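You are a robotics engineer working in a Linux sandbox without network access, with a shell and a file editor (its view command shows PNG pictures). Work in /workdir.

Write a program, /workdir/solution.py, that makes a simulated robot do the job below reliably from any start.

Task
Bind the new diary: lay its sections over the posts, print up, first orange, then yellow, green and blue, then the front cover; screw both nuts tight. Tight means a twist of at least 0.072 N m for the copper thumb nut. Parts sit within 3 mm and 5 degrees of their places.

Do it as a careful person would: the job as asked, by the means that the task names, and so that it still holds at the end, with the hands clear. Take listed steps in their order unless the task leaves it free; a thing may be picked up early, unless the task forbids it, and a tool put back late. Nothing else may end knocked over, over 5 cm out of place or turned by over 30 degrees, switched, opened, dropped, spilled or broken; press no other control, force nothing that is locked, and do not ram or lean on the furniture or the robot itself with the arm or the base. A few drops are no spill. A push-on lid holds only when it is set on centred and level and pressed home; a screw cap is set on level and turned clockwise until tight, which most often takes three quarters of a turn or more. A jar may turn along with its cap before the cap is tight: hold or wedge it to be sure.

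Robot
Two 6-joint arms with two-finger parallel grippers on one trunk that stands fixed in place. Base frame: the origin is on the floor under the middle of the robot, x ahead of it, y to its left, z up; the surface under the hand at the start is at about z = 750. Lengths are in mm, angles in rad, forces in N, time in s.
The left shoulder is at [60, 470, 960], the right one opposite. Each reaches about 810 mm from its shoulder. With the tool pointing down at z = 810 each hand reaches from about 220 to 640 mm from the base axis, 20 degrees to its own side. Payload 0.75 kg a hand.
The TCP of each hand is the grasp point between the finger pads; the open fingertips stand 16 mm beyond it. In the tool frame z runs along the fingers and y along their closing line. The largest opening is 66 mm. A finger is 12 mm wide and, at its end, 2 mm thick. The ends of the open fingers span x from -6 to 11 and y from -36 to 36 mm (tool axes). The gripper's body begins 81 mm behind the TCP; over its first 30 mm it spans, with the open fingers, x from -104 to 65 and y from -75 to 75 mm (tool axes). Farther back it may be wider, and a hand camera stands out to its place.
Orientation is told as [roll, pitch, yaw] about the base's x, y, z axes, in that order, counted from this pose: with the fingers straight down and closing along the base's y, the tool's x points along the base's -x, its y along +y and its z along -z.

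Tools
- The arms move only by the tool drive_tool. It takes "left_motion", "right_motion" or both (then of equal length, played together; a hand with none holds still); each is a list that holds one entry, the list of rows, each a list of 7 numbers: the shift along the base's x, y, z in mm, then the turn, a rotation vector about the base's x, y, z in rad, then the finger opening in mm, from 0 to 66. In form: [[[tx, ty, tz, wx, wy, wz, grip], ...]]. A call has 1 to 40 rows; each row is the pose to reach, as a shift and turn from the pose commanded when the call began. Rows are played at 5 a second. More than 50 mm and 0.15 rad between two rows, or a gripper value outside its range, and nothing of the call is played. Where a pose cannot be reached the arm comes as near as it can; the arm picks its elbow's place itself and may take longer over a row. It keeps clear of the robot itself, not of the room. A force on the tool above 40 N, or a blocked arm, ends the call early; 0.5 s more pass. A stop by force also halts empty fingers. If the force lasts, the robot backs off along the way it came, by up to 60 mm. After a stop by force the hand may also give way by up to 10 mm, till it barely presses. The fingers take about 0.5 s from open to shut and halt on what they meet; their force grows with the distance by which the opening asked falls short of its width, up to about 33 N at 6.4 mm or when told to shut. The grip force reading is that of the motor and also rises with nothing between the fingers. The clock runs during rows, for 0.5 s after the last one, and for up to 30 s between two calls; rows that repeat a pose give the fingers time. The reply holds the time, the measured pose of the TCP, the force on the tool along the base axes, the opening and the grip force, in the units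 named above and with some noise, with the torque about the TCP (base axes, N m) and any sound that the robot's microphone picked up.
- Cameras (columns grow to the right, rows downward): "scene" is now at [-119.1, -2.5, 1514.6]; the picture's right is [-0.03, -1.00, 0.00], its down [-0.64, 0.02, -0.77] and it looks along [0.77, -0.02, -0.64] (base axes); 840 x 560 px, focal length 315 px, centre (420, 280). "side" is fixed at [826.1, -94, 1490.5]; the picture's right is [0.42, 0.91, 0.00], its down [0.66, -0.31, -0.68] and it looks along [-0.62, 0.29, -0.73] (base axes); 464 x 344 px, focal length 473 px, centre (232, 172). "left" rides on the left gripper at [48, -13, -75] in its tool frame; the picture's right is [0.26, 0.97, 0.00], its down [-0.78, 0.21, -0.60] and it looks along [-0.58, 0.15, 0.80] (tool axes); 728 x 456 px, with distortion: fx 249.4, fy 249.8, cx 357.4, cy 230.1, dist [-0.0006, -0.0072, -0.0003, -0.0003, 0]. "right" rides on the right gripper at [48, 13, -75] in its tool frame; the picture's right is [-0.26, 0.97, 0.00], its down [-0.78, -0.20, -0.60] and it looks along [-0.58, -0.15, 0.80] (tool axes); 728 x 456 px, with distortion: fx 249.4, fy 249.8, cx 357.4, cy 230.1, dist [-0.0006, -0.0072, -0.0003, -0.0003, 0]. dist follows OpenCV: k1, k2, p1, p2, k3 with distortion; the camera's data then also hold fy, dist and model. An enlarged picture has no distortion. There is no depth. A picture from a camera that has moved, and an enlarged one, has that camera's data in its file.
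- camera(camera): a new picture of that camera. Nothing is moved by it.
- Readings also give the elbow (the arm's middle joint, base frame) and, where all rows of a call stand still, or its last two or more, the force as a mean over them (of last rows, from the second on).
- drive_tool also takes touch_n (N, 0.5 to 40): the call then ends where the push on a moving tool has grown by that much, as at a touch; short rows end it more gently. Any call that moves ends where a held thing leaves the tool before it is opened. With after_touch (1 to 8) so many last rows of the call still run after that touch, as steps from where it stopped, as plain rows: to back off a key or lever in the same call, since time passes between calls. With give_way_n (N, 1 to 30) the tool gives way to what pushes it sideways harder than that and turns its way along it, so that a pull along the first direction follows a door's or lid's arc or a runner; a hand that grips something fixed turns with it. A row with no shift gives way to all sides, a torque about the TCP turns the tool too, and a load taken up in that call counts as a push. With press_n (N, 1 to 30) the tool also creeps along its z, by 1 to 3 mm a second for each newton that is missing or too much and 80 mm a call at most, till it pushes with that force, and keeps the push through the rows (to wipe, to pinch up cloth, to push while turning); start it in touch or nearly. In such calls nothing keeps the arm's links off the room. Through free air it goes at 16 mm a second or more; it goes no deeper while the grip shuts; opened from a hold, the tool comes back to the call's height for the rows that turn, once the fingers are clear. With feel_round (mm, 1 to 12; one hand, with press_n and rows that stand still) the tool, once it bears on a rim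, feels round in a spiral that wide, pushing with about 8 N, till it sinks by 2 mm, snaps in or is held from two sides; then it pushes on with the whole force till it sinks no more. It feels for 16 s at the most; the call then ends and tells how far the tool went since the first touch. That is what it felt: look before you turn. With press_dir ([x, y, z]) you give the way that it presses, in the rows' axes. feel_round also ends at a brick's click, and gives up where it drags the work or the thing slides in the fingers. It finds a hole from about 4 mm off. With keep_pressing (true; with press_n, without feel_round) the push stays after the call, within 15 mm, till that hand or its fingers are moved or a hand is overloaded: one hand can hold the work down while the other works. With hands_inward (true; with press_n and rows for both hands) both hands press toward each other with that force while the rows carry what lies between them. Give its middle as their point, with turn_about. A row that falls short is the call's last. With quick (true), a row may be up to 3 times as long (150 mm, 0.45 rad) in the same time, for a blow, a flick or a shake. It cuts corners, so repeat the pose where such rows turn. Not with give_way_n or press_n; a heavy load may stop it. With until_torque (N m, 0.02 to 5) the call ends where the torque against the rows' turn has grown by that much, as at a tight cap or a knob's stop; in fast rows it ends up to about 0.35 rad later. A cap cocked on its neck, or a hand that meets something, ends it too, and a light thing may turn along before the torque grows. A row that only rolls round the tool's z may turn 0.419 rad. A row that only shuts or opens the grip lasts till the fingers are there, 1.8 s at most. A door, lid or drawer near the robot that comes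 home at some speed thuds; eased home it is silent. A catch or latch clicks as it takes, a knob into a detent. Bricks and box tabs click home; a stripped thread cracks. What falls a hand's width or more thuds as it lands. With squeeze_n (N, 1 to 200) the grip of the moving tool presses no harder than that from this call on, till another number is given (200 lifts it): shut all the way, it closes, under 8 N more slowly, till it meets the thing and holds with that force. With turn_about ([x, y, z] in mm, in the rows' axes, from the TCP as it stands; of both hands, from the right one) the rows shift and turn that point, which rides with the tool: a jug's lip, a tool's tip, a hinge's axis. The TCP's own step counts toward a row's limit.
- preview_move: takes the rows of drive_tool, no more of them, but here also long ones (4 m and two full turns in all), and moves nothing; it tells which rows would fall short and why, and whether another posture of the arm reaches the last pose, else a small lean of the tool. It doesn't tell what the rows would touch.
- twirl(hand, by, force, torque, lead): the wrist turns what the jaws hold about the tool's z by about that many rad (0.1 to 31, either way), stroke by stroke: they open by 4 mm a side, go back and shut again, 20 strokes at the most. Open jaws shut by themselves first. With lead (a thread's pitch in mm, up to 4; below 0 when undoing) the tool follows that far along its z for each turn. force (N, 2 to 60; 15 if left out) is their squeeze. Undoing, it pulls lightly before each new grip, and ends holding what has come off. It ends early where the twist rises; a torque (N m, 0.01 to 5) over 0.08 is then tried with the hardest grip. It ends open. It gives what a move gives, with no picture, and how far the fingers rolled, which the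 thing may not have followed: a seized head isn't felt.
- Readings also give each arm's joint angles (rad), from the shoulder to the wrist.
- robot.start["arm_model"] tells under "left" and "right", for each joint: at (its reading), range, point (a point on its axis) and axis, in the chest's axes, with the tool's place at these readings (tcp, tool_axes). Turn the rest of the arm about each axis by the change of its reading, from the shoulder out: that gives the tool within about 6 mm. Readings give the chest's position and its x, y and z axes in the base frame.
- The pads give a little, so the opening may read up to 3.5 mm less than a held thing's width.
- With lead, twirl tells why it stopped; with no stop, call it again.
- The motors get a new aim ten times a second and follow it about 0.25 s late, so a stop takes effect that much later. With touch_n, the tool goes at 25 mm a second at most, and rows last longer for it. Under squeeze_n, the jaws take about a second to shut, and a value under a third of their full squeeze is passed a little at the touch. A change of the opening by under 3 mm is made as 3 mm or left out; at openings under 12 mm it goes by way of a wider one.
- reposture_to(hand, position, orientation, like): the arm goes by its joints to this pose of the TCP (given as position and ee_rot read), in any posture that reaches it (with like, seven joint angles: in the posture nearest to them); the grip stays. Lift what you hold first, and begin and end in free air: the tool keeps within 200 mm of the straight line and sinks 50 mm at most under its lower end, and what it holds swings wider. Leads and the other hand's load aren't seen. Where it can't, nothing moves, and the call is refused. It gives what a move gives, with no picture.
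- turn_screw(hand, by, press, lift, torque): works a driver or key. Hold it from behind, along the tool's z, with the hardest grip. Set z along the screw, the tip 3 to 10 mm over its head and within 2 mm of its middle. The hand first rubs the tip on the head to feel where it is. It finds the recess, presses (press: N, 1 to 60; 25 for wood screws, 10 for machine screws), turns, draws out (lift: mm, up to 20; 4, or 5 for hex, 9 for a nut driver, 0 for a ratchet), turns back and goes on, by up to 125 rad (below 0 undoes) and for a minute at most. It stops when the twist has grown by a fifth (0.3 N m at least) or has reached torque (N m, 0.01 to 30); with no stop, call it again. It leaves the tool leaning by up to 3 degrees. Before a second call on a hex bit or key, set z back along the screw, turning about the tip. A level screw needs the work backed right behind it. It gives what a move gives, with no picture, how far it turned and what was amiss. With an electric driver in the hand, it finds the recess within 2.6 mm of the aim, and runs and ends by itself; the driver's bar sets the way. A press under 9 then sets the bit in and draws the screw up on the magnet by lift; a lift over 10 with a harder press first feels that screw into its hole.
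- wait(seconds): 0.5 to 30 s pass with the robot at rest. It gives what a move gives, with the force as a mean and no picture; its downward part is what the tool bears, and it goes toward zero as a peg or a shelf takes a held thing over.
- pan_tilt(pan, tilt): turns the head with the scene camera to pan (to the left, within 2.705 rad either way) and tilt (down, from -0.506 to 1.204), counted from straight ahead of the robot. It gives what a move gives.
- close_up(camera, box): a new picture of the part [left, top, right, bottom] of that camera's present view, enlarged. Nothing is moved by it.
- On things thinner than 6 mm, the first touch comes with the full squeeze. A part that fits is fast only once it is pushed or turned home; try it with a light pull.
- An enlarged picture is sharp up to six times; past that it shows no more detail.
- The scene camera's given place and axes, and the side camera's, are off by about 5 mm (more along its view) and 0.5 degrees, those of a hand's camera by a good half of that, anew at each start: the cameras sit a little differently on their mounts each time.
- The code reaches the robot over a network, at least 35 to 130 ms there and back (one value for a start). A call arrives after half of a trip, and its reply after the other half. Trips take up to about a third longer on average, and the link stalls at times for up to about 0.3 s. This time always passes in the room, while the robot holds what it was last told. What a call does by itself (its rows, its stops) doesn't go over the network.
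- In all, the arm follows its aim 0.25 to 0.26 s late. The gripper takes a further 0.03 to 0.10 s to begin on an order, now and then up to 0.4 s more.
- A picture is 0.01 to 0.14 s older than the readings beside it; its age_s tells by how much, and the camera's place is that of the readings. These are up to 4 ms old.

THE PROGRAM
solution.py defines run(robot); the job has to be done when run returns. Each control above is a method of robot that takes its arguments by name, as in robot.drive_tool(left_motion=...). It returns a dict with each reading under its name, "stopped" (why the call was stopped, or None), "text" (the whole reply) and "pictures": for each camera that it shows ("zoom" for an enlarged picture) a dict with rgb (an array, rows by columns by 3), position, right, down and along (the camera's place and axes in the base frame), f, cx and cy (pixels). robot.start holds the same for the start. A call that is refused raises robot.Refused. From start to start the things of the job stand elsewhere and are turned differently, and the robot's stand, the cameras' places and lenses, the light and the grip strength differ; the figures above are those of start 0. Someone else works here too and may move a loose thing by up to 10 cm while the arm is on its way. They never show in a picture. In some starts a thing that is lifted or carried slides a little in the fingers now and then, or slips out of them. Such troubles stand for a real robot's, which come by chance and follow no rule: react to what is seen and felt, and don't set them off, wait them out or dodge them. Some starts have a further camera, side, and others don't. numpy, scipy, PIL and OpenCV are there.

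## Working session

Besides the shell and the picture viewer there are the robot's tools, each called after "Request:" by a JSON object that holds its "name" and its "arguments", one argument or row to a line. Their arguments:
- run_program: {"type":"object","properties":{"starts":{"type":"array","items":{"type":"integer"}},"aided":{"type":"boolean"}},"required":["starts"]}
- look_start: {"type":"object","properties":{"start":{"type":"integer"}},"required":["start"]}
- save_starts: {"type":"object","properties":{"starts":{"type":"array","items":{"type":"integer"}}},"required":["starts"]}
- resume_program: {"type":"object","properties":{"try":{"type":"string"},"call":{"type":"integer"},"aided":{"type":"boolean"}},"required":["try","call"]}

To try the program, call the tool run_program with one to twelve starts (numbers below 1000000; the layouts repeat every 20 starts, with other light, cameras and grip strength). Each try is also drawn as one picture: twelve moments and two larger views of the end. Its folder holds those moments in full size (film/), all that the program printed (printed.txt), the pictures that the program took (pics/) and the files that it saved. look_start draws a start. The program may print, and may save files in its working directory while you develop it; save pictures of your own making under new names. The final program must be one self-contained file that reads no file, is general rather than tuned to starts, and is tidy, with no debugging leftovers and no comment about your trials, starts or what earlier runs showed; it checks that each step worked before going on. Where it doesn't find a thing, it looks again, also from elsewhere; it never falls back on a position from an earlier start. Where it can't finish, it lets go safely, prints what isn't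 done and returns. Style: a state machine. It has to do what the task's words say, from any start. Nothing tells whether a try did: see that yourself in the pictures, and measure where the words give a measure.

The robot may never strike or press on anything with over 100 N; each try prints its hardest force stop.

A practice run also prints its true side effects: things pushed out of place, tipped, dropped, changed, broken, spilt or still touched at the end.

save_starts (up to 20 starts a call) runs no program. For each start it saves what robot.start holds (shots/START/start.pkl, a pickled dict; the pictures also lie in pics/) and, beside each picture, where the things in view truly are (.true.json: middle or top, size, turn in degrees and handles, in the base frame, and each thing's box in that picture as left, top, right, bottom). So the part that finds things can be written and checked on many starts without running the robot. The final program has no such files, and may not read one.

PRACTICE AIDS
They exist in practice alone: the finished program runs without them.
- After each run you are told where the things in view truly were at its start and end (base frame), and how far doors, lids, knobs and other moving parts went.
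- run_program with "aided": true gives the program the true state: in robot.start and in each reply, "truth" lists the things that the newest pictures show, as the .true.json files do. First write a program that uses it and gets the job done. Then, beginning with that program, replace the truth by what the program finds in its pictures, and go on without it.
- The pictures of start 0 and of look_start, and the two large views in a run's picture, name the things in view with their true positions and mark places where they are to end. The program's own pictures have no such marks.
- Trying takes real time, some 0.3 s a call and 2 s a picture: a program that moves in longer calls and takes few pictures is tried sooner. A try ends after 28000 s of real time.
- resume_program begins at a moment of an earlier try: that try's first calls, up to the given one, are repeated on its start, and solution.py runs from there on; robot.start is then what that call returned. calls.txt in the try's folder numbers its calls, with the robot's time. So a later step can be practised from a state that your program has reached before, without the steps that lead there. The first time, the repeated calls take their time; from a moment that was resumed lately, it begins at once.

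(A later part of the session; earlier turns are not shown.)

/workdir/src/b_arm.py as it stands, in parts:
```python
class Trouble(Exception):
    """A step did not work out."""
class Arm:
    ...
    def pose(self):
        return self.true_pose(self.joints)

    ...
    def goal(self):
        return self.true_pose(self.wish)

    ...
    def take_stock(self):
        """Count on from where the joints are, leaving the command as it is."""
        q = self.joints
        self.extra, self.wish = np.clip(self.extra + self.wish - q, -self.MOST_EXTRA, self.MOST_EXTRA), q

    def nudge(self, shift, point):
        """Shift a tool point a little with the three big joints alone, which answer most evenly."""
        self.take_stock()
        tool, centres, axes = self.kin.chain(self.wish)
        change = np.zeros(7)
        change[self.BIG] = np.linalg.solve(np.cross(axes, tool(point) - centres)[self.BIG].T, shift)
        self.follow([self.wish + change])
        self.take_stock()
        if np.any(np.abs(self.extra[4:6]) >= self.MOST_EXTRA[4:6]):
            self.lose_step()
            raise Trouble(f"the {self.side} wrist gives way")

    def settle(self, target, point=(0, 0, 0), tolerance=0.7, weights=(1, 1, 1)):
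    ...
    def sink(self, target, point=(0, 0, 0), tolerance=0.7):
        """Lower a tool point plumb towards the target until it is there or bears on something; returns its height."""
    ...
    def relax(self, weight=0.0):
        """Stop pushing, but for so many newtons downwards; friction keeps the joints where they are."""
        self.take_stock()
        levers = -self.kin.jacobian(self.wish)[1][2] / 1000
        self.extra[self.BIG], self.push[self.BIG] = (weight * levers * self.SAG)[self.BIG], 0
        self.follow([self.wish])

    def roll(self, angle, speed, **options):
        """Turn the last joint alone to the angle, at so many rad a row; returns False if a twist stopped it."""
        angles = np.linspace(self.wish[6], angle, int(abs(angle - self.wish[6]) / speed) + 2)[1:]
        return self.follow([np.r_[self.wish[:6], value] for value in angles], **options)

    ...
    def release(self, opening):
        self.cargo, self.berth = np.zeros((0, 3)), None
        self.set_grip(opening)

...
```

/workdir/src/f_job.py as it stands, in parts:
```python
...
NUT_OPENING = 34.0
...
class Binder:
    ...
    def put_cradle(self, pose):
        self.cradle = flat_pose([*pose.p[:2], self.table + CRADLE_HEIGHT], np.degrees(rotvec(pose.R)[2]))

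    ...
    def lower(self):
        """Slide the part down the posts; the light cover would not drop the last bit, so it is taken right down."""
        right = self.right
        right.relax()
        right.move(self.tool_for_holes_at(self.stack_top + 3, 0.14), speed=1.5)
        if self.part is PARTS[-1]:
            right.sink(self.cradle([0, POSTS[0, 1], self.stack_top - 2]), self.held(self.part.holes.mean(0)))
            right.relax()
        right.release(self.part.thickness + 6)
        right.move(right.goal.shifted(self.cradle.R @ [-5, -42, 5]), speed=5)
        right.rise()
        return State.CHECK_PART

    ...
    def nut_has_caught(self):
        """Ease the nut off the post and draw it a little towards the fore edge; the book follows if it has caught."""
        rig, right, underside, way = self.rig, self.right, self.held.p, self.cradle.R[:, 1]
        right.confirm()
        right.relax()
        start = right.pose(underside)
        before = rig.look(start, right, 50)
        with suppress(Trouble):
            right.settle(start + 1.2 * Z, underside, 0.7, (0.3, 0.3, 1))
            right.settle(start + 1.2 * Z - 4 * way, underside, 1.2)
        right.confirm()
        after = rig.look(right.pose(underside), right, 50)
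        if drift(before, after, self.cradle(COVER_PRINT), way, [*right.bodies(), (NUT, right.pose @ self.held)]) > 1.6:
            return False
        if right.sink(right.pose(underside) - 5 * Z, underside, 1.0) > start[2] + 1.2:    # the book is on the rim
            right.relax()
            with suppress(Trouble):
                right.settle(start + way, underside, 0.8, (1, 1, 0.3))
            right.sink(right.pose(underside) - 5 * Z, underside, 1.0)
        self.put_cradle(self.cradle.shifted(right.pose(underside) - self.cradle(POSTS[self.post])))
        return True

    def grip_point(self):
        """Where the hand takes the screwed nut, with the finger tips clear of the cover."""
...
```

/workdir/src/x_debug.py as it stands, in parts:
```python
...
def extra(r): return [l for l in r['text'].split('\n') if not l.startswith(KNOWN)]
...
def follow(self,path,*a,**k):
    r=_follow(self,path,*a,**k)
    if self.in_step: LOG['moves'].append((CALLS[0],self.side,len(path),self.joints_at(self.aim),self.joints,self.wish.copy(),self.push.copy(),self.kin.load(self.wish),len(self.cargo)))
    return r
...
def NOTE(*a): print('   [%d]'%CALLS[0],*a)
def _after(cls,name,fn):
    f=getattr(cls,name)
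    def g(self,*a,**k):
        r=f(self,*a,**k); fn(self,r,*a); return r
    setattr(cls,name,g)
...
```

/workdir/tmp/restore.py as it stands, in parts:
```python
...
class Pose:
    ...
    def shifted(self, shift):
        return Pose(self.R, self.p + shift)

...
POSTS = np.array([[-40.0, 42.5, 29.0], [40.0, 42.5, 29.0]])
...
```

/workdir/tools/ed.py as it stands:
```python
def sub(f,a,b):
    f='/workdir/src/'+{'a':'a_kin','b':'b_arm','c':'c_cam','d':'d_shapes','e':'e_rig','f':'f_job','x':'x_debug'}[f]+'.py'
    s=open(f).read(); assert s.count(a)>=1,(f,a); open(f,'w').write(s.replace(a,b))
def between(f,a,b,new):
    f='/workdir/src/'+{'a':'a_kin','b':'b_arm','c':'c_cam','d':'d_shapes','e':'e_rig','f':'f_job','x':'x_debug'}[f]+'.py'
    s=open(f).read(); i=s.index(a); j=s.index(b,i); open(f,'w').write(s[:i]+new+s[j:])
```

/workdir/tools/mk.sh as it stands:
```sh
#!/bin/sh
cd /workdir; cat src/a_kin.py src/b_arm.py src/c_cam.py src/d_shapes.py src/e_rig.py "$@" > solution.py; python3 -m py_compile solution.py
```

```bash
cd /workdir; grep -v '^ *$' runs/090_start1034/printed.txt | cut -c1-260 | head -50
```

```text
   [483] start [397.99   1.91 832.39] now [398.53  -4.26 834.43]
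   [484] ([355.0, -48.0, 818.0], -91.0, 1, [800.0, 836.0]) ([355.0, -48.0, 826.0], -91.0, 1, [823.0, 829.0]) ([355.0, -46.0, 776.0], -90.0, 0, [750.0, 803.0]) [([253.0, 156.0, 755.0], -149.0, 0), ([396.0, -6.0, 838.0], 126.0, 1)]
      [485] nudge [ 0.   0.  -1.6] p [398.9  -3.8 834.3] q [0.94, 0.955, 0.729, 0.002, 1.459] extra [-0.0, -9.0, 23.0, 0.0, -19.0] F [ -8.3 -14.   12.2]
      [486] nudge [-0.3 -0.3 -1.6] p [398.9  -3.  834.3] q [0.941, 0.959, 0.721, 0.002, 1.462] extra [-1.0, -11.0, 25.0, 0.0, -22.0] F [ -7.  -13.   11.7]
      [487] nudge [-0.3 -1.  -1.1] p [399.   -2.5 834.3] q [0.941, 0.959, 0.719, 0.004, 1.461] extra [-1.0, -12.0, 25.0, -1.0, -21.0] F [ 3.4  2.5 15.2]
      [488] nudge [-0.3 -1.4 -0. ] p [398.9  -2.6 834.4] q [0.941, 0.949, 0.74, 0.003, 1.445] extra [-2.0, -5.0, 12.0, -0.0, -5.0] F [6.7 5.4 4.9]
      [489] nudge [-0.3 -1.3 -0.3] p [398.7  -2.8 834.5] q [0.941, 0.944, 0.748, 0.003, 1.439] extra [-3.0, -3.0, 10.0, -1.0, 1.0] F [3.5 1.4 1.7]
      [490] nudge [-0.1 -1.2 -0.9] p [397.9  -3.6 834.7] q [0.942, 0.94, 0.756, 0.003, 1.437] extra [-5.0, 1.0, 7.0, -0.0, 3.0] F [2.8 0.6 1.9]
   [490] sink right [-0.59  0.61  5.28] calls 6 Fz 1.9
   [490] rest 2.325397475928412
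   [491] ([355.0, -48.0, 818.0], -90.0, 1, [800.0, 836.0]) ([354.0, -47.0, 826.0], -90.0, 1, [823.0, 829.0]) ([355.0, -46.0, 776.0], -90.0, 0, [750.0, 803.0]) [([253.0, 156.0, 755.0], -149.0, 0), ([395.0, -5.0, 838.0], 126.0, 1)]
      [493] nudge [ 0.1  3.  -1. ] p [398.2  -1.8 834.1] q [0.943, 0.953, 0.731, 0.003, 1.45] extra [1.0, -4.0, 10.0, -0.0, -10.0] F [ -7.6 -14.5  10.9]
      [494] nudge [-0.2  3.  -1.1] p [398.6  -0.8 834.3] q [0.945, 0.963, 0.711, 0.0, 1.463] extra [3.0, -5.0, 16.0, 3.0, -23.0] F [ -7.3 -16.9  10.9]
      [495] nudge [-0.5  2.8 -1.5] p [398.6   1.  834.5] q [0.947, 0.982, 0.675, -0.001, 1.486] extra [0.0, 0.0, 0.0, 0.0, 0.0] F [ -8.6 -19.1  14.5]
   [495] settle right [ 0.62 -1.93  2.06] calls 3 Fz 14.5
   [496] ([356.0, -45.0, 819.0], -90.0, 1, [800.0, 837.0]) ([355.0, -44.0, 827.0], -90.0, 1, [823.0, 831.0]) ([355.0, -45.0, 777.0], -90.0, 1, [750.0, 805.0]) [([253.0, 156.0, 755.0], -149.0, 0), ([395.0, -1.0, 838.0], 127.0, 1)]
      [497] nudge [ 0.   0.  -1.6] p [399.6   2.2 834.6] q [0.947, 0.979, 0.681, -0.001, 1.475] extra [0.0, 7.0, -7.0, 0.0, 11.0] F [ 1.  -4.4 23.4]
      [498] nudge [-0.8 -1.  -0.4] p [399.4   1.2 834.3] q [0.946, 0.972, 0.694, -0.002, 1.468] extra [1.0, 10.0, -14.0, 1.0, 19.0] F [ 4.7  0.4 17.5]
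      [499] nudge [-0.6 -0.2 -1.6] p [399.6   0.7 833.9] q [0.946, 0.975, 0.691, -0.003, 1.471] extra [2.0, 10.0, -10.0, 2.0, 15.0] F [ -3.5 -12.5  21.8]
      [500] nudge [-0.8  0.3 -1.6] p [399.9   0.8 833.8] q [0.946, 0.979, 0.682, -0.005, 1.477] extra [3.0, 9.0, -2.0, 4.0, 9.0] F [ -8.3 -19.4  22.7]
   [500] sink right [ 1.3  -0.17  4.37] calls 4 Fz 22.7
   [500] rest 1.4354162677757358
   [501] ([357.0, -45.0, 818.0], -89.0, 1, [800.0, 836.0]) ([356.0, -44.0, 826.0], -89.0, 1, [823.0, 829.0]) ([356.0, -45.0, 777.0], -89.0, 0, [750.0, 803.0]) [([253.0, 156.0, 755.0], -149.0, 0), ([396.0, -2.0, 838.0], 127.0, 1)]
   [502] stroke True q6 2.36 0.27 gap 15.2 [395.   12.1 845.5]
   [503] ([359.0, -44.0, 818.0], -89.0, 1, [800.0, 835.0]) ([358.0, -43.0, 826.0], -89.0, 1, [823.0, 830.0]) ([357.0, -44.0, 776.0], -89.0, 0, [750.0, 803.0]) [([253.0, 156.0, 755.0], -149.0, 0), ([398.0, -1.0, 837.0], -108.0, 1)]
   [504] drive_tool: ['right hand out of reach, approached as far as the arm can: row 1 (row 1: the arm is stretched; short by 0.0 mm and 0.07 rad)'] None
      [505] nudge [ 2. -2. -0.] p [395.3  10.2 844.5] q [0.975, 0.89, 0.875, -0.031, 1.27] extra [0.0, 0.0, 0.0, 0.0, 0.0] F [ 8.1  9.9 14.2]
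   [505] sink right [-4.61  9.43  7.01] calls 1 Fz 14.2
CRASH ack
    floor = right.sink(self.grip_point() - 9 * Z, tolerance=1.5) - self.cradle.p[2]
            ~~~~~~~~~~^^^^^^^^^^^^^^^^^^^^^^^^^^^^^^^^^^^^^^^^^^
  File "solution.py", line 2026, in g
    try: return f(self,target,point,*a,**k)
                ~^^^^^^^^^^^^^^^^^^^^^^^^^^
  File "solution.py", line 364, in sink
    self.nudge([*np.clip(0.8 * error[:2], -2, 2), -step], point)
    ~~~~~~~~~~^^^^^^^^^^^^^^^^^^^^^^^^^^^^^^^^^^^^^^^^^^^^^^^^^^
  File "solution.py", line 2112, in nudge
    try: _nudge(self,shift,point)
         ~~~~~~^^^^^^^^^^^^^^^^^^
  File "solution.py", line 340, in nudge
    raise Trouble(f"the {self.side} wrist gives way")
<run_path>.Trouble: the right wrist gives way
   memory 130 cpu 1 real 89
```

```bash
cd /workdir; cp tmp/keep/src_v15/f_job.py src/f_job.py; cp tmp/keep/src_v15/b_arm.py src/b_arm.py; PYTHONPATH=tools python3 - <<'E'
from ed import *
sub('b','''        self.follow([self.wish + change])
        self.take_stock()
''','''        self.follow([self.wish + change])
        self.take_stock()
        if np.any(np.abs(self.extra[4:6]) >= self.MOST_EXTRA[4:6]):
            self.in_step = False
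            raise Trouble(f"the {self.side} wrist gives way")
''')
sub('b','''    def roll(self, angle, speed, **options):
''','''    def go_back(self, wish, extra):
        """Ask for an earlier, relaxed stance again, which undoes the pushes built up since."""
        self.wish, self.extra, self.push[self.BIG] = wish, extra, 0
        self.follow([wish])

    def roll(self, angle, speed, **options):
''')
sub('f','''        start = right.pose(underside)
        before =''','''        start, stance = right.pose(underside), (right.wish, right.extra.copy())
        before =''')
sub('f','''        self.put_cradle(self.cradle.shifted(right.pose(underside) - self.cradle(POSTS[self.post])))
        right.sink(right.pose(underside) - 5 * Z, underside, 1.0)
        return True
''','''        right.go_back(*stance)    # turned under a sideways pull, the nut would creep out of the fingers
        right.sink(right.pose(underside) - 5 * Z, underside, 1.0)
        self.put_cradle(self.cradle.shifted(right.pose(underside) - self.cradle(POSTS[self.post])))
        return True
''')
sub('f','''        right = self.right
        right.release(NUT_OPENING)
        if self.post not in self.floors:
''','''        right = self.right
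        right.relax()
        right.release(NUT_OPENING)
        if self.post not in self.floors:
''')
E
cat >> src/x_debug.py <<'E'
_after(Arm,'go_back',lambda a,r,*x:NOTE('go_back',(a.pose.p-a.goal.p).round(1),'gap',a.gap))
E
tools/mk.sh src/f_job.py src/x_debug.py; awk 'length>120' src/[a-f]_*.py; diff <(cat tmp/keep/src_v15/[a-f]_*.py) <(cat src/[a-f]_*.py); mkdir -p tmp/keep/src_v16; cp src/*.py tmp/keep/src_v16/
```

```text
337a338,340
>         if np.any(np.abs(self.extra[4:6]) >= self.MOST_EXTRA[4:6]):
>             self.in_step = False
>             raise Trouble(f"the {self.side} wrist gives way")
372a376,380
>     def go_back(self, wish, extra):
>         """Ask for an earlier, relaxed stance again, which undoes the pushes built up since."""
>         self.wish, self.extra, self.push[self.BIG] = wish, extra, 0
>         self.follow([wish])
> 
1805c1813
<         start = right.pose(underside)
---
>         start, stance = right.pose(underside), (right.wish, right.extra.copy())
1814c1822
<         self.put_cradle(self.cradle.shifted(right.pose(underside) - self.cradle(POSTS[self.post])))
---
>         right.go_back(*stance)    # turned under a sideways pull, the nut would creep out of the fingers
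1815a1824
>         self.put_cradle(self.cradle.shifted(right.pose(underside) - self.cradle(POSTS[self.post])))
1837a1847
>         right.relax()
```

Request:
{"name": "run_program", "arguments": {
  "starts": [1045,1046,1047,1048,1049,1050,1051,1052,1053,1054,1059,1074]
}}

```text
start 1045: the program ran to its end; ended at 1844 s after 928 calls; force stops 0; side effects: none; picture: runs/091_start1045/film.png
truly, at the start (base frame, mm): orange diary section middle [455.0, 172.0, 810.0], turned -90.0 degrees; yellow diary section middle [455.0, 286.0, 810.0], turned -90.0 degrees; green diary section middle [455.0, 134.0, 810.0], turned -90.0 degrees; blue diary section middle [455.0, 248.0, 810.0], turned -90.0 degrees; front cover middle [455.0, 210.0, 812.0], turned 90.0 degrees; copper thumb nut middle [348.0, 286.0, 755.0], turned 15.0 degrees; copper thumb nut middle [570.0, 218.0, 755.0], turned 26.0 degrees; back cover middle [455.0, -47.0, 816.0], turned -90.0 degrees; binding cradle middle [455.0, -46.0, 776.0], turned -90.0 degrees; letter sorter middle [455.0, 210.0, 770.0], turned -90.0 degrees; january card middle [624.0, -105.0, 750.0], turned -98.0 degrees; red travel brush middle [427.0, 498.0, 811.0], turned -90.0 degrees; swatch card middle [632.0, 25.0, 750.0], turned -79.0 degrees; blue travel brush middle [483.0, 498.0, 811.0], turned -90.0 degrees; brush holder middle [455.0, 498.0, 753.0], turned -90.0 degrees; rubber stamp middle [660.0, 140.0, 781.0], turned -59.0 degrees
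truly, at the end (base frame, mm): orange diary section middle [450.0, -54.0, 805.0], turned -93.0 degrees; yellow diary section middle [450.0, -54.0, 810.0], turned -92.0 degrees; green diary section middle [449.0, -54.0, 815.0], turned -93.0 degrees; blue diary section middle [450.0, -54.0, 820.0], turned -92.0 degrees; front cover middle [449.0, -56.0, 824.0], turned -93.0 degrees; copper thumb nut middle [491.0, -15.0, 831.0], turned -174.0 degrees; copper thumb nut middle [411.0, -12.0, 831.0], turned 10.0 degrees; red travel brush middle [427.0, 498.0, 811.0], turned -90.0 degrees; blue travel brush middle [483.0, 498.0, 811.0], turned -90.0 degrees; brush holder middle [455.0, 498.0, 753.0], turned -90.0 degrees; mixing dish middle [435.0, 603.0, 748.0], turned -90.0 degrees; letter sorter middle [455.0, 210.0, 770.0], turned -90.0 degrees; water pot lid middle [570.0, 488.0, 745.0], turned -90.0 degrees; steel water pot middle [570.0, 563.0, 757.0], turned -90.0 degrees
truly, parts that move: ink pad lid turns from 0 (shut) to 175 (open) degrees: -0 at the start, -0 to -0 on the way, -0 at the end; paint tin lid turns from 0 (shut) to 115 (open) degrees: -0 at the start, -0 to -0 on the way, -0 at the end; heat tool switch slides from 0 (shut) to 10 (open) mm: 0 at the start, 0 to 0 on the way, 0 at the end

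start 1046: the program ran to its end; ended at 1789 s after 901 calls; force stops 0; side effects: none; picture: runs/091_start1046/film.png
truly, at the start (base frame, mm): orange diary section middle [420.0, 137.0, 810.0], turned -97.0 degrees; yellow diary section middle [434.0, 250.0, 810.0], turned -97.0 degrees; green diary section middle [416.0, 99.0, 810.0], turned -97.0 degrees; blue diary section middle [429.0, 212.0, 810.0], turned -97.0 degrees; front cover middle [425.0, 175.0, 812.0], turned 83.0 degrees; copper thumb nut middle [429.0, 3.0, 755.0], turned -152.0 degrees; copper thumb nut middle [382.0, 34.0, 755.0], turned 89.0 degrees; back cover middle [455.0, -97.0, 816.0], turned -90.0 degrees; binding cradle middle [455.0, -96.0, 776.0], turned -90.0 degrees; letter sorter middle [425.0, 175.0, 770.0], turned -97.0 degrees; swatch card middle [632.0, -25.0, 750.0], turned -79.0 degrees; january card middle [624.0, -155.0, 750.0], turned -98.0 degrees; red travel brush middle [427.0, 448.0, 811.0], turned -90.0 degrees; rubber stamp middle [660.0, 90.0, 781.0], turned -59.0 degrees; blue travel brush middle [483.0, 448.0, 811.0], turned -90.0 degrees; brush holder middle [455.0, 448.0, 753.0], turned -90.0 degrees
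truly, at the end (base frame, mm): orange diary section middle [447.0, -103.0, 805.0], turned -91.0 degrees; yellow diary section middle [447.0, -103.0, 810.0], turned -91.0 degrees; green diary section middle [446.0, -103.0, 815.0], turned -91.0 degrees; blue diary section middle [447.0, -103.0, 820.0], turned -91.0 degrees; front cover middle [446.0, -105.0, 824.0], turned -91.0 degrees; copper thumb nut middle [408.0, -62.0, 831.0], turned 153.0 degrees; copper thumb nut middle [488.0, -63.0, 831.0], turned -13.0 degrees; red travel brush middle [427.0, 448.0, 811.0], turned -90.0 degrees; blue travel brush middle [483.0, 448.0, 811.0], turned -90.0 degrees; brush holder middle [455.0, 448.0, 753.0], turned -90.0 degrees; mixing dish middle [435.0, 553.0, 748.0], turned -90.0 degrees; letter sorter middle [425.0, 176.0, 770.0], turned -97.0 degrees; water pot lid middle [570.0, 438.0, 745.0], turned -90.0 degrees; steel water pot middle [570.0, 513.0, 757.0], turned -90.0 degrees; pencil middle [605.0, -370.0, 754.0], turned -87.0 degrees; back cover middle [447.0, -105.0, 816.0], turned -91.0 degrees
truly, parts that move: ink pad lid turns from 0 (shut) to 175 (open) degrees: -0 at the start, -0 to -0 on the way, -0 at the end; paint tin lid turns from 0 (shut) to 115 (open) degrees: -0 at the start, -0 to -0 on the way, -0 at the end

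start 1047: the program ran to its end; ended at 1527 s after 729 calls; force stops 0; side effects: none; picture: runs/091_start1047/film.png
truly, at the start (base frame, mm): orange diary section middle [347.0, 78.0, 810.0], turned -96.0 degrees; yellow diary section middle [360.0, 191.0, 810.0], turned -96.0 degrees; green diary section middle [343.0, 40.0, 810.0], turned -96.0 degrees; blue diary section middle [356.0, 154.0, 810.0], turned -96.0 degrees; front cover middle [351.0, 116.0, 812.0], turned 84.0 degrees; copper thumb nut middle [339.0, -22.0, 755.0], turned -77.0 degrees; copper thumb nut middle [271.0, -9.0, 755.0], turned -98.0 degrees; back cover middle [355.0, -147.0, 816.0], turned -90.0 degrees; binding cradle middle [355.0, -146.0, 776.0], turned -90.0 degrees; swatch card middle [532.0, -75.0, 750.0], turned -79.0 degrees; letter sorter middle [351.0, 116.0, 770.0], turned -96.0 degrees; january card middle [524.0, -205.0, 750.0], turned -98.0 degrees; rubber stamp middle [560.0, 40.0, 781.0], turned -59.0 degrees; ink pad lid middle [534.0, 150.0, 765.0], turned to -0.0 degrees (shut 0.0, open 175.0); red travel brush middle [327.0, 398.0, 811.0], turned -90.0 degrees; ink pad middle [535.0, 150.0, 756.0], turned -90.0 degrees
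truly, at the end (base frame, mm): orange diary section middle [351.0, -155.0, 805.0], turned -89.0 degrees; yellow diary section middle [351.0, -155.0, 810.0], turned -89.0 degrees; green diary section middle [351.0, -155.0, 815.0], turned -88.0 degrees; blue diary section middle [351.0, -155.0, 820.0], turned -88.0 degrees; front cover middle [351.0, -158.0, 824.0], turned -89.0 degrees; copper thumb nut middle [309.0, -116.0, 831.0], turned -101.0 degrees; copper thumb nut middle [389.0, -114.0, 831.0], turned -24.0 degrees; red travel brush middle [327.0, 398.0, 811.0], turned -90.0 degrees; blue travel brush middle [383.0, 398.0, 811.0], turned -90.0 degrees; brush holder middle [355.0, 398.0, 753.0], turned -90.0 degrees; mixing dish middle [335.0, 503.0, 748.0], turned -90.0 degrees; steel water pot middle [470.0, 463.0, 757.0], turned -90.0 degrees; water pot lid middle [470.0, 388.0, 745.0], turned -90.0 degrees; pencil middle [505.0, -420.0, 754.0], turned -87.0 degrees; back cover middle [351.0, -157.0, 816.0], turned -88.0 degrees; steel water pot middle [545.0, 463.0, 757.0], turned -90.0 degrees
truly, parts that move: ink pad lid turns from 0 (shut) to 175 (open) degrees: -0 at the start, -0 to -0 on the way, -0 at the end; paint tin lid turns from 0 (shut) to 115 (open) degrees: -0 at the start, -0 to -0 on the way, -0 at the end

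start 1048: the program ran to its end; ended at 1820 s after 886 calls; force stops 0; side effects: none; picture: runs/091_start1048/film.png
truly, at the start (base frame, mm): orange diary section middle [378.0, 185.0, 810.0], turned -96.0 degrees; yellow diary section middle [389.0, 298.0, 810.0], turned -96.0 degrees; green diary section middle [374.0, 147.0, 810.0], turned -96.0 degrees; blue diary section middle [385.0, 261.0, 810.0], turned -96.0 degrees; front cover middle [382.0, 223.0, 812.0], turned 84.0 degrees; copper thumb nut middle [408.0, 93.0, 755.0], turned -39.0 degrees; copper thumb nut middle [468.0, 67.0, 755.0], turned 26.0 degrees; back cover middle [355.0, -47.0, 816.0], turned -90.0 degrees; binding cradle middle [355.0, -46.0, 776.0], turned -90.0 degrees; swatch card middle [532.0, 25.0, 750.0], turned -79.0 degrees; january card middle [524.0, -105.0, 750.0], turned -98.0 degrees; letter sorter middle [382.0, 223.0, 770.0], turned -96.0 degrees; rubber stamp middle [560.0, 140.0, 781.0], turned -59.0 degrees; red travel brush middle [327.0, 498.0, 811.0], turned -90.0 degrees; blue travel brush middle [383.0, 498.0, 811.0], turned -90.0 degrees; ink pad lid middle [534.0, 250.0, 765.0], turned to -0.0 degrees (shut 0.0, open 175.0)
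truly, at the end (base frame, mm): orange diary section middle [352.0, -48.0, 805.0], turned -92.0 degrees; yellow diary section middle [352.0, -48.0, 810.0], turned -92.0 degrees; green diary section middle [352.0, -47.0, 815.0], turned -92.0 degrees; blue diary section middle [352.0, -47.0, 820.0], turned -92.0 degrees; front cover middle [352.0, -49.0, 824.0], turned -92.0 degrees; copper thumb nut middle [394.0, -8.0, 831.0], turned 29.0 degrees; copper thumb nut middle [314.0, -6.0, 831.0], turned -78.0 degrees; red travel brush middle [327.0, 498.0, 811.0], turned -90.0 degrees; blue travel brush middle [383.0, 498.0, 811.0], turned -90.0 degrees; brush holder middle [355.0, 498.0, 753.0], turned -90.0 degrees; mixing dish middle [335.0, 603.0, 748.0], turned -90.0 degrees; water pot lid middle [470.0, 488.0, 745.0], turned -90.0 degrees; letter sorter middle [382.0, 223.0, 770.0], turned -96.0 degrees; steel water pot middle [470.0, 563.0, 757.0], turned -90.0 degrees; pencil middle [505.0, -320.0, 754.0], turned -87.0 degrees; water pot lid middle [545.0, 488.0, 745.0], turned -90.0 degrees
truly, parts that move: ink pad lid turns from 0 (shut) to 175 (open) degrees: -0 at the start, -0 to -0 on the way, -0 at the end; paint tin lid turns from 0 (shut) to 115 (open) degrees: -0 at the start, -0 to -0 on the way, -0 at the end

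start 1049: the program ran to its end; ended at 1610 s after 794 calls; force stops 0; side effects: none; picture: runs/091_start1049/film.png
truly, at the start (base frame, mm): orange diary section middle [406.0, 71.0, 810.0], turned -93.0 degrees; yellow diary section middle [411.0, 185.0, 810.0], turned -93.0 degrees; green diary section middle [404.0, 33.0, 810.0], turned -93.0 degrees; blue diary section middle [409.0, 147.0, 810.0], turned -93.0 degrees; front cover middle [407.0, 109.0, 812.0], turned 87.0 degrees; copper thumb nut middle [287.0, -124.0, 755.0], turned -159.0 degrees; copper thumb nut middle [538.0, 35.0, 755.0], turned 110.0 degrees; back cover middle [405.0, -147.0, 816.0], turned -90.0 degrees; binding cradle middle [405.0, -146.0, 776.0], turned -90.0 degrees; letter sorter middle [407.0, 109.0, 770.0], turned -93.0 degrees; swatch card middle [582.0, -75.0, 750.0], turned -79.0 degrees; january card middle [574.0, -205.0, 750.0], turned -98.0 degrees; red travel brush middle [377.0, 398.0, 811.0], turned -90.0 degrees; rubber stamp middle [610.0, 40.0, 781.0], turned -59.0 degrees; blue travel brush middle [433.0, 398.0, 811.0], turned -90.0 degrees
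truly, at the end (base frame, mm): orange diary section middle [403.0, -149.0, 805.0], turned -92.0 degrees; yellow diary section middle [403.0, -149.0, 810.0], turned -92.0 degrees; green diary section middle [403.0, -149.0, 815.0], turned -92.0 degrees; blue diary section middle [403.0, -149.0, 820.0], turned -92.0 degrees; front cover middle [402.0, -151.0, 824.0], turned -92.0 degrees; copper thumb nut middle [443.0, -110.0, 831.0], turned -6.0 degrees; copper thumb nut middle [363.0, -108.0, 831.0], turned -179.0 degrees; red travel brush middle [377.0, 398.0, 811.0], turned -90.0 degrees; blue travel brush middle [433.0, 398.0, 811.0], turned -90.0 degrees; brush holder middle [405.0, 398.0, 753.0], turned -90.0 degrees; mixing dish middle [385.0, 503.0, 748.0], turned -90.0 degrees; steel water pot middle [520.0, 463.0, 757.0], turned -90.0 degrees; water pot lid middle [520.0, 388.0, 745.0], turned -90.0 degrees; back cover middle [402.0, -152.0, 816.0], turned -92.0 degrees; pencil middle [555.0, -420.0, 754.0], turned -87.0 degrees; binding cradle middle [402.0, -151.0, 776.0], turned -92.0 degrees
truly, parts that move: ink pad lid turns from 0 (shut) to 175 (open) degrees: -0 at the start, -0 to -0 on the way, -0 at the end; paint tin lid turns from 0 (shut) to 115 (open) degrees: -0 at the start, -0 to -0 on the way, -0 at the end

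start 1050: the program ran to its end; ended at 1596 s after 794 calls; force stops 0; side effects: none; picture: runs/091_start1050/film.png
truly, at the start (base frame, mm): orange diary section middle [324.0, 89.0, 810.0], turned -88.0 degrees; yellow diary section middle [319.0, 203.0, 810.0], turned -88.0 degrees; green diary section middle [325.0, 51.0, 810.0], turned -88.0 degrees; blue diary section middle [320.0, 165.0, 810.0], turned -88.0 degrees; front cover middle [322.0, 127.0, 812.0], turned 92.0 degrees; copper thumb nut middle [461.0, -18.0, 755.0], turned 153.0 degrees; copper thumb nut middle [276.0, -29.0, 755.0], turned 149.0 degrees; back cover middle [355.0, -147.0, 816.0], turned -90.0 degrees; letter sorter middle [322.0, 127.0, 770.0], turned -88.0 degrees; binding cradle middle [355.0, -146.0, 776.0], turned -90.0 degrees; ink pad lid middle [534.0, 150.0, 765.0], turned to -0.0 degrees (shut 0.0, open 175.0); ink pad middle [535.0, 150.0, 756.0], turned -90.0 degrees; red travel brush middle [327.0, 398.0, 811.0], turned -90.0 degrees; blue travel brush middle [383.0, 398.0, 811.0], turned -90.0 degrees; rubber stamp middle [560.0, 40.0, 781.0], turned -59.0 degrees; brush holder middle [355.0, 398.0, 753.0], turned -90.0 degrees
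truly, at the end (base frame, mm): orange diary section middle [354.0, -150.0, 805.0], turned -89.0 degrees; yellow diary section middle [354.0, -150.0, 810.0], turned -89.0 degrees; green diary section middle [353.0, -150.0, 815.0], turned -88.0 degrees; blue diary section middle [353.0, -150.0, 820.0], turned -88.0 degrees; front cover middle [354.0, -152.0, 824.0], turned -89.0 degrees; copper thumb nut middle [312.0, -111.0, 831.0], turned -52.0 degrees; copper thumb nut middle [392.0, -109.0, 831.0], turned 43.0 degrees; red travel brush middle [327.0, 398.0, 811.0], turned -90.0 degrees; blue travel brush middle [383.0, 398.0, 811.0], turned -90.0 degrees; brush holder middle [355.0, 398.0, 753.0], turned -90.0 degrees; mixing dish middle [335.0, 503.0, 748.0], turned -90.0 degrees; steel water pot middle [470.0, 463.0, 757.0], turned -90.0 degrees; water pot lid middle [470.0, 388.0, 745.0], turned -90.0 degrees; pencil middle [505.0, -420.0, 754.0], turned -87.0 degrees; back cover middle [353.0, -152.0, 816.0], turned -89.0 degrees; steel water pot middle [545.0, 463.0, 757.0], turned -90.0 degrees
truly, parts that move: ink pad lid turns from 0 (shut) to 175 (open) degrees: -0 at the start, -0 to -0 on the way, -0 at the end; paint tin lid turns from 0 (shut) to 115 (open) degrees: -0 at the start, -0 to -0 on the way, -0 at the end

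start 1051: the program ran to its end; ended at 1809 s after 842 calls; force stops 0; side effects: none; picture: runs/091_start1051/film.png
truly, at the start (base frame, mm): orange diary section middle [312.0, 67.0, 810.0], turned -92.0 degrees; yellow diary section middle [316.0, 181.0, 810.0], turned -92.0 degrees; green diary section middle [311.0, 29.0, 810.0], turned -92.0 degrees; blue diary section middle [315.0, 143.0, 810.0], turned -92.0 degrees; front cover middle [314.0, 105.0, 812.0], turned 88.0 degrees; copper thumb nut middle [321.0, -34.0, 755.0], turned -41.0 degrees; copper thumb nut middle [250.0, -42.0, 755.0], turned 155.0 degrees; back cover middle [305.0, -147.0, 816.0], turned -90.0 degrees; binding cradle middle [305.0, -146.0, 776.0], turned -90.0 degrees; letter sorter middle [314.0, 105.0, 770.0], turned -92.0 degrees; january card middle [474.0, -205.0, 750.0], turned -98.0 degrees; ink pad lid middle [484.0, 150.0, 765.0], turned to -0.0 degrees (shut 0.0, open 175.0); swatch card middle [482.0, -75.0, 750.0], turned -79.0 degrees; ink pad middle [485.0, 150.0, 756.0], turned -90.0 degrees; rubber stamp middle [510.0, 40.0, 781.0], turned -59.0 degrees; red travel brush middle [277.0, 398.0, 811.0], turned -90.0 degrees
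truly, at the end (base frame, mm): orange diary section middle [303.0, -148.0, 805.0], turned -91.0 degrees; yellow diary section middle [303.0, -148.0, 810.0], turned -91.0 degrees; green diary section middle [303.0, -148.0, 815.0], turned -91.0 degrees; blue diary section middle [303.0, -148.0, 820.0], turned -91.0 degrees; front cover middle [303.0, -150.0, 824.0], turned -90.0 degrees; copper thumb nut middle [264.0, -107.0, 831.0], turned -113.0 degrees; copper thumb nut middle [344.0, -108.0, 831.0], turned 66.0 degrees; red travel brush middle [277.0, 398.0, 811.0], turned -90.0 degrees; blue travel brush middle [333.0, 398.0, 811.0], turned -90.0 degrees; brush holder middle [305.0, 398.0, 753.0], turned -90.0 degrees; mixing dish middle [285.0, 503.0, 748.0], turned -90.0 degrees; steel water pot middle [420.0, 463.0, 757.0], turned -90.0 degrees; water pot lid middle [420.0, 388.0, 745.0], turned -90.0 degrees; pencil middle [455.0, -420.0, 754.0], turned -87.0 degrees; steel water pot middle [495.0, 463.0, 757.0], turned -90.0 degrees; water pot lid middle [495.0, 388.0, 745.0], turned -90.0 degrees
truly, parts that move: ink pad lid turns from 0 (shut) to 175 (open) degrees: -0 at the start, -0 to -0 on the way, -0 at the end; paint tin lid turns from 0 (shut) to 115 (open) degrees: -0 at the start, -0 to -0 on the way, -0 at the end

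start 1052: the program ran to its end; ended at 2351 s after 1136 calls; force stops 1, the hardest at 45 N; side effects: none; picture: runs/091_start1052/film.png
truly, at the start (base frame, mm): orange diary section middle [374.0, 134.0, 810.0], turned -98.0 degrees; yellow diary section middle [391.0, 247.0, 810.0], turned -98.0 degrees; green diary section middle [369.0, 97.0, 810.0], turned -98.0 degrees; blue diary section middle [385.0, 209.0, 810.0], turned -98.0 degrees; front cover middle [380.0, 172.0, 812.0], turned 82.0 degrees; copper thumb nut middle [248.0, 35.0, 755.0], turned 158.0 degrees; copper thumb nut middle [377.0, 11.0, 755.0], turned -179.0 degrees; back cover middle [355.0, -97.0, 816.0], turned -90.0 degrees; binding cradle middle [355.0, -96.0, 776.0], turned -90.0 degrees; letter sorter middle [380.0, 172.0, 770.0], turned -98.0 degrees; swatch card middle [532.0, -25.0, 750.0], turned -79.0 degrees; january card middle [524.0, -155.0, 750.0], turned -98.0 degrees; red travel brush middle [327.0, 448.0, 811.0], turned -90.0 degrees; ink pad lid middle [534.0, 200.0, 765.0], turned to -0.0 degrees (shut 0.0, open 175.0); blue travel brush middle [383.0, 448.0, 811.0], turned -90.0 degrees; rubber stamp middle [560.0, 90.0, 781.0], turned -59.0 degrees
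truly, at the end (base frame, mm): orange diary section middle [343.0, -94.0, 808.0], turned -131.0 degrees; yellow diary section middle [343.0, -95.0, 813.0], turned -130.0 degrees; green diary section middle [343.0, -95.0, 818.0], turned -130.0 degrees; blue diary section middle [343.0, -95.0, 823.0], turned -130.0 degrees; front cover middle [341.0, -95.0, 827.0], turned -131.0 degrees; copper thumb nut middle [399.0, -89.0, 834.0], turned 147.0 degrees; copper thumb nut middle [338.0, -38.0, 834.0], turned 144.0 degrees; red travel brush middle [327.0, 448.0, 811.0], turned -90.0 degrees; blue travel brush middle [383.0, 448.0, 811.0], turned -90.0 degrees; brush holder middle [355.0, 448.0, 753.0], turned -90.0 degrees; mixing dish middle [335.0, 553.0, 748.0], turned -90.0 degrees; water pot lid middle [470.0, 438.0, 745.0], turned -90.0 degrees; steel water pot middle [470.0, 513.0, 757.0], turned -90.0 degrees; pencil middle [505.0, -370.0, 754.0], turned -87.0 degrees; letter sorter middle [380.0, 172.0, 770.0], turned -98.0 degrees; water pot lid middle [545.0, 438.0, 745.0], turned -90.0 degrees
truly, parts that move: ink pad lid turns from 0 (shut) to 175 (open) degrees: -0 at the start, -0 to -0 on the way, -0 at the end; paint tin lid turns from 0 (shut) to 115 (open) degrees: -0 at the start, -0 to -0 on the way, -0 at the end

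start 1053: the program ran to its end; ended at 1537 s after 733 calls; force stops 0; side effects: none; picture: runs/091_start1053/film.png
truly, at the start (base frame, mm): orange diary section middle [383.0, 14.0, 810.0], turned -89.0 degrees; yellow diary section middle [382.0, 128.0, 810.0], turned -89.0 degrees; green diary section middle [383.0, -24.0, 810.0], turned -89.0 degrees; blue diary section middle [382.0, 90.0, 810.0], turned -89.0 degrees; front cover middle [383.0, 52.0, 812.0], turned 91.0 degrees; copper thumb nut middle [352.0, -91.0, 755.0], turned 148.0 degrees; copper thumb nut middle [263.0, 81.0, 755.0], turned 116.0 degrees; back cover middle [355.0, -197.0, 816.0], turned -90.0 degrees; binding cradle middle [355.0, -196.0, 776.0], turned -90.0 degrees; letter sorter middle [383.0, 52.0, 770.0], turned -89.0 degrees; red travel brush middle [327.0, 348.0, 811.0], turned -90.0 degrees; blue travel brush middle [383.0, 348.0, 811.0], turned -90.0 degrees; brush holder middle [355.0, 348.0, 753.0], turned -90.0 degrees; ink pad lid middle [534.0, 100.0, 765.0], turned to -0.0 degrees (shut 0.0, open 175.0); swatch card middle [532.0, -125.0, 750.0], turned -79.0 degrees; ink pad middle [535.0, 100.0, 756.0], turned -90.0 degrees
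truly, at the end (base frame, mm): orange diary section middle [354.0, -197.0, 805.0], turned -91.0 degrees; yellow diary section middle [354.0, -197.0, 810.0], turned -91.0 degrees; green diary section middle [354.0, -197.0, 815.0], turned -91.0 degrees; blue diary section middle [354.0, -197.0, 820.0], turned -91.0 degrees; front cover middle [354.0, -199.0, 824.0], turned -90.0 degrees; copper thumb nut middle [394.0, -156.0, 831.0], turned 41.0 degrees; copper thumb nut middle [314.0, -156.0, 831.0], turned -149.0 degrees; red travel brush middle [327.0, 348.0, 811.0], turned -90.0 degrees; blue travel brush middle [383.0, 348.0, 811.0], turned -90.0 degrees; mixing dish middle [335.0, 453.0, 748.0], turned -90.0 degrees; brush holder middle [355.0, 348.0, 753.0], turned -90.0 degrees; back cover middle [354.0, -198.0, 816.0], turned -91.0 degrees; steel water pot middle [470.0, 413.0, 757.0], turned -90.0 degrees; water pot lid middle [470.0, 338.0, 745.0], turned -90.0 degrees; pencil middle [505.0, -470.0, 754.0], turned -87.0 degrees; binding cradle middle [354.0, -198.0, 776.0], turned -90.0 degrees
truly, parts that move: ink pad lid turns from 0 (shut) to 175 (open) degrees: -0 at the start, -0 to -0 on the way, -0 at the end; paint tin lid turns from 0 (shut) to 115 (open) degrees: -0 at the start, -0 to -0 on the way, -0 at the end

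start 1054: the program ran to its end; ended at 1648 s after 798 calls; force stops 0; side effects: none; picture: runs/091_start1054/film.png
truly, at the start (base frame, mm): orange diary section middle [376.0, 166.0, 810.0], turned -95.0 degrees; yellow diary section middle [387.0, 280.0, 810.0], turned -95.0 degrees; green diary section middle [372.0, 129.0, 810.0], turned -95.0 degrees; blue diary section middle [383.0, 242.0, 810.0], turned -95.0 degrees; front cover middle [379.0, 204.0, 812.0], turned 85.0 degrees; copper thumb nut middle [253.0, 156.0, 755.0], turned -149.0 degrees; copper thumb nut middle [311.0, 56.0, 755.0], turned -111.0 degrees; back cover middle [355.0, -47.0, 816.0], turned -90.0 degrees; binding cradle middle [355.0, -46.0, 776.0], turned -90.0 degrees; january card middle [524.0, -105.0, 750.0], turned -98.0 degrees; letter sorter middle [379.0, 204.0, 770.0], turned -95.0 degrees; swatch card middle [532.0, 25.0, 750.0], turned -79.0 degrees; ink pad lid middle [534.0, 250.0, 765.0], turned to -0.0 degrees (shut 0.0, open 175.0); rubber stamp middle [560.0, 140.0, 781.0], turned -59.0 degrees; ink pad middle [535.0, 250.0, 756.0], turned -90.0 degrees; red travel brush middle [327.0, 498.0, 811.0], turned -90.0 degrees
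truly, at the end (base frame, mm): orange diary section middle [350.0, -57.0, 805.0], turned -93.0 degrees; yellow diary section middle [350.0, -56.0, 810.0], turned -94.0 degrees; green diary section middle [350.0, -56.0, 815.0], turned -94.0 degrees; blue diary section middle [350.0, -56.0, 820.0], turned -94.0 degrees; front cover middle [349.0, -58.0, 824.0], turned -94.0 degrees; copper thumb nut middle [313.0, -14.0, 831.0], turned 163.0 degrees; copper thumb nut middle [393.0, -19.0, 831.0], turned 152.0 degrees; red travel brush middle [327.0, 498.0, 811.0], turned -90.0 degrees; blue travel brush middle [383.0, 498.0, 811.0], turned -90.0 degrees; brush holder middle [355.0, 498.0, 753.0], turned -90.0 degrees; mixing dish middle [335.0, 603.0, 748.0], turned -90.0 degrees; water pot lid middle [470.0, 488.0, 745.0], turned -90.0 degrees; steel water pot middle [470.0, 563.0, 757.0], turned -90.0 degrees; letter sorter middle [379.0, 205.0, 770.0], turned -96.0 degrees; pencil middle [505.0, -320.0, 754.0], turned -87.0 degrees; water pot lid middle [545.0, 488.0, 745.0], turned -90.0 degrees
truly, parts that move: ink pad lid turns from 0 (shut) to 175 (open) degrees: -0 at the start, -0 to -0 on the way, -0 at the end; paint tin lid turns from 0 (shut) to 115 (open) degrees: -0 at the start, -0 to -0 on the way, -0 at the end

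start 1059: the program ran to its end; ended at 1934 s after 971 calls; force stops 0; side effects: none; picture: runs/091_start1059/film.png
truly, at the start (base frame, mm): orange diary section middle [346.0, 17.0, 810.0], turned -85.0 degrees; yellow diary section middle [337.0, 130.0, 810.0], turned -85.0 degrees; green diary section middle [349.0, -21.0, 810.0], turned -85.0 degrees; blue diary section middle [340.0, 92.0, 810.0], turned -85.0 degrees; front cover middle [343.0, 54.0, 812.0], turned 95.0 degrees; copper thumb nut middle [283.0, 183.0, 755.0], turned -25.0 degrees; copper thumb nut middle [396.0, 178.0, 755.0], turned -180.0 degrees; letter sorter middle [343.0, 54.0, 770.0], turned -85.0 degrees; back cover middle [355.0, -147.0, 816.0], turned -90.0 degrees; binding cradle middle [355.0, -146.0, 776.0], turned -90.0 degrees; ink pad lid middle [534.0, 150.0, 765.0], turned to -0.0 degrees (shut 0.0, open 175.0); ink pad middle [535.0, 150.0, 756.0], turned -90.0 degrees; red travel brush middle [327.0, 398.0, 811.0], turned -90.0 degrees; blue travel brush middle [383.0, 398.0, 811.0], turned -90.0 degrees; rubber stamp middle [560.0, 40.0, 781.0], turned -59.0 degrees; brush holder middle [355.0, 398.0, 753.0], turned -90.0 degrees
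truly, at the end (base frame, mm): orange diary section middle [347.0, -159.0, 805.0], turned -91.0 degrees; yellow diary section middle [347.0, -159.0, 810.0], turned -91.0 degrees; green diary section middle [346.0, -159.0, 815.0], turned -91.0 degrees; blue diary section middle [346.0, -159.0, 820.0], turned -90.0 degrees; front cover middle [346.0, -161.0, 824.0], turned -90.0 degrees; copper thumb nut middle [387.0, -119.0, 831.0], turned -50.0 degrees; copper thumb nut middle [307.0, -118.0, 831.0], turned 147.0 degrees; red travel brush middle [327.0, 398.0, 811.0], turned -90.0 degrees; blue travel brush middle [383.0, 398.0, 811.0], turned -90.0 degrees; brush holder middle [355.0, 398.0, 753.0], turned -90.0 degrees; mixing dish middle [335.0, 503.0, 748.0], turned -90.0 degrees; steel water pot middle [470.0, 463.0, 757.0], turned -90.0 degrees; water pot lid middle [470.0, 388.0, 745.0], turned -90.0 degrees; pencil middle [505.0, -420.0, 754.0], turned -87.0 degrees; back cover middle [347.0, -161.0, 816.0], turned -90.0 degrees; steel water pot middle [545.0, 463.0, 757.0], turned -90.0 degrees
truly, parts that move: ink pad lid turns from 0 (shut) to 175 (open) degrees: -0 at the start, -0 to -0 on the way, -0 at the end; paint tin lid turns from 0 (shut) to 115 (open) degrees: -0 at the start, -0 to -0 on the way, -0 at the end

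start 1074: the program ran to its end; ended at 1700 s after 828 calls; force stops 0; side effects: none; picture: runs/091_start1074/film.png
truly, at the start (base frame, mm): orange diary section middle [376.0, 167.0, 810.0], turned -95.0 degrees; yellow diary section middle [386.0, 280.0, 810.0], turned -95.0 degrees; green diary section middle [372.0, 129.0, 810.0], turned -95.0 degrees; blue diary section middle [383.0, 242.0, 810.0], turned -95.0 degrees; front cover middle [379.0, 204.0, 812.0], turned 85.0 degrees; copper thumb nut middle [252.0, 156.0, 755.0], turned -149.0 degrees; copper thumb nut middle [311.0, 56.0, 755.0], turned -111.0 degrees; back cover middle [355.0, -47.0, 816.0], turned -90.0 degrees; binding cradle middle [355.0, -46.0, 776.0], turned -90.0 degrees; january card middle [524.0, -105.0, 750.0], turned -98.0 degrees; letter sorter middle [379.0, 204.0, 770.0], turned -95.0 degrees; swatch card middle [532.0, 25.0, 750.0], turned -79.0 degrees; red travel brush middle [327.0, 498.0, 811.0], turned -90.0 degrees; pencil middle [505.0, -320.0, 754.0], turned -87.0 degrees; ink pad lid middle [534.0, 250.0, 765.0], turned to -0.0 degrees (shut 0.0, open 175.0); blue travel brush middle [383.0, 498.0, 811.0], turned -90.0 degrees
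truly, at the end (base frame, mm): orange diary section middle [356.0, -50.0, 805.0], turned -90.0 degrees; yellow diary section middle [356.0, -50.0, 810.0], turned -90.0 degrees; green diary section middle [356.0, -49.0, 815.0], turned -90.0 degrees; blue diary section middle [355.0, -50.0, 820.0], turned -89.0 degrees; front cover middle [356.0, -51.0, 824.0], turned -90.0 degrees; copper thumb nut middle [316.0, -10.0, 831.0], turned -90.0 degrees; copper thumb nut middle [396.0, -9.0, 831.0], turned 165.0 degrees; red travel brush middle [327.0, 498.0, 811.0], turned -90.0 degrees; blue travel brush middle [383.0, 498.0, 811.0], turned -90.0 degrees; brush holder middle [355.0, 498.0, 753.0], turned -90.0 degrees; mixing dish middle [335.0, 603.0, 748.0], turned -90.0 degrees; water pot lid middle [470.0, 488.0, 745.0], turned -90.0 degrees; steel water pot middle [470.0, 563.0, 757.0], turned -90.0 degrees; letter sorter middle [379.0, 204.0, 770.0], turned -96.0 degrees; pencil middle [505.0, -320.0, 754.0], turned -87.0 degrees; water pot lid middle [545.0, 488.0, 745.0], turned -90.0 degrees
truly, parts that move: ink pad lid turns from 0 (shut) to 175 (open) degrees: -0 at the start, -0 to -0 on the way, -0 at the end; paint tin lid turns from 0 (shut) to 115 (open) degrees: -0 at the start, -0 to -0 on the way, -0 at the end
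```

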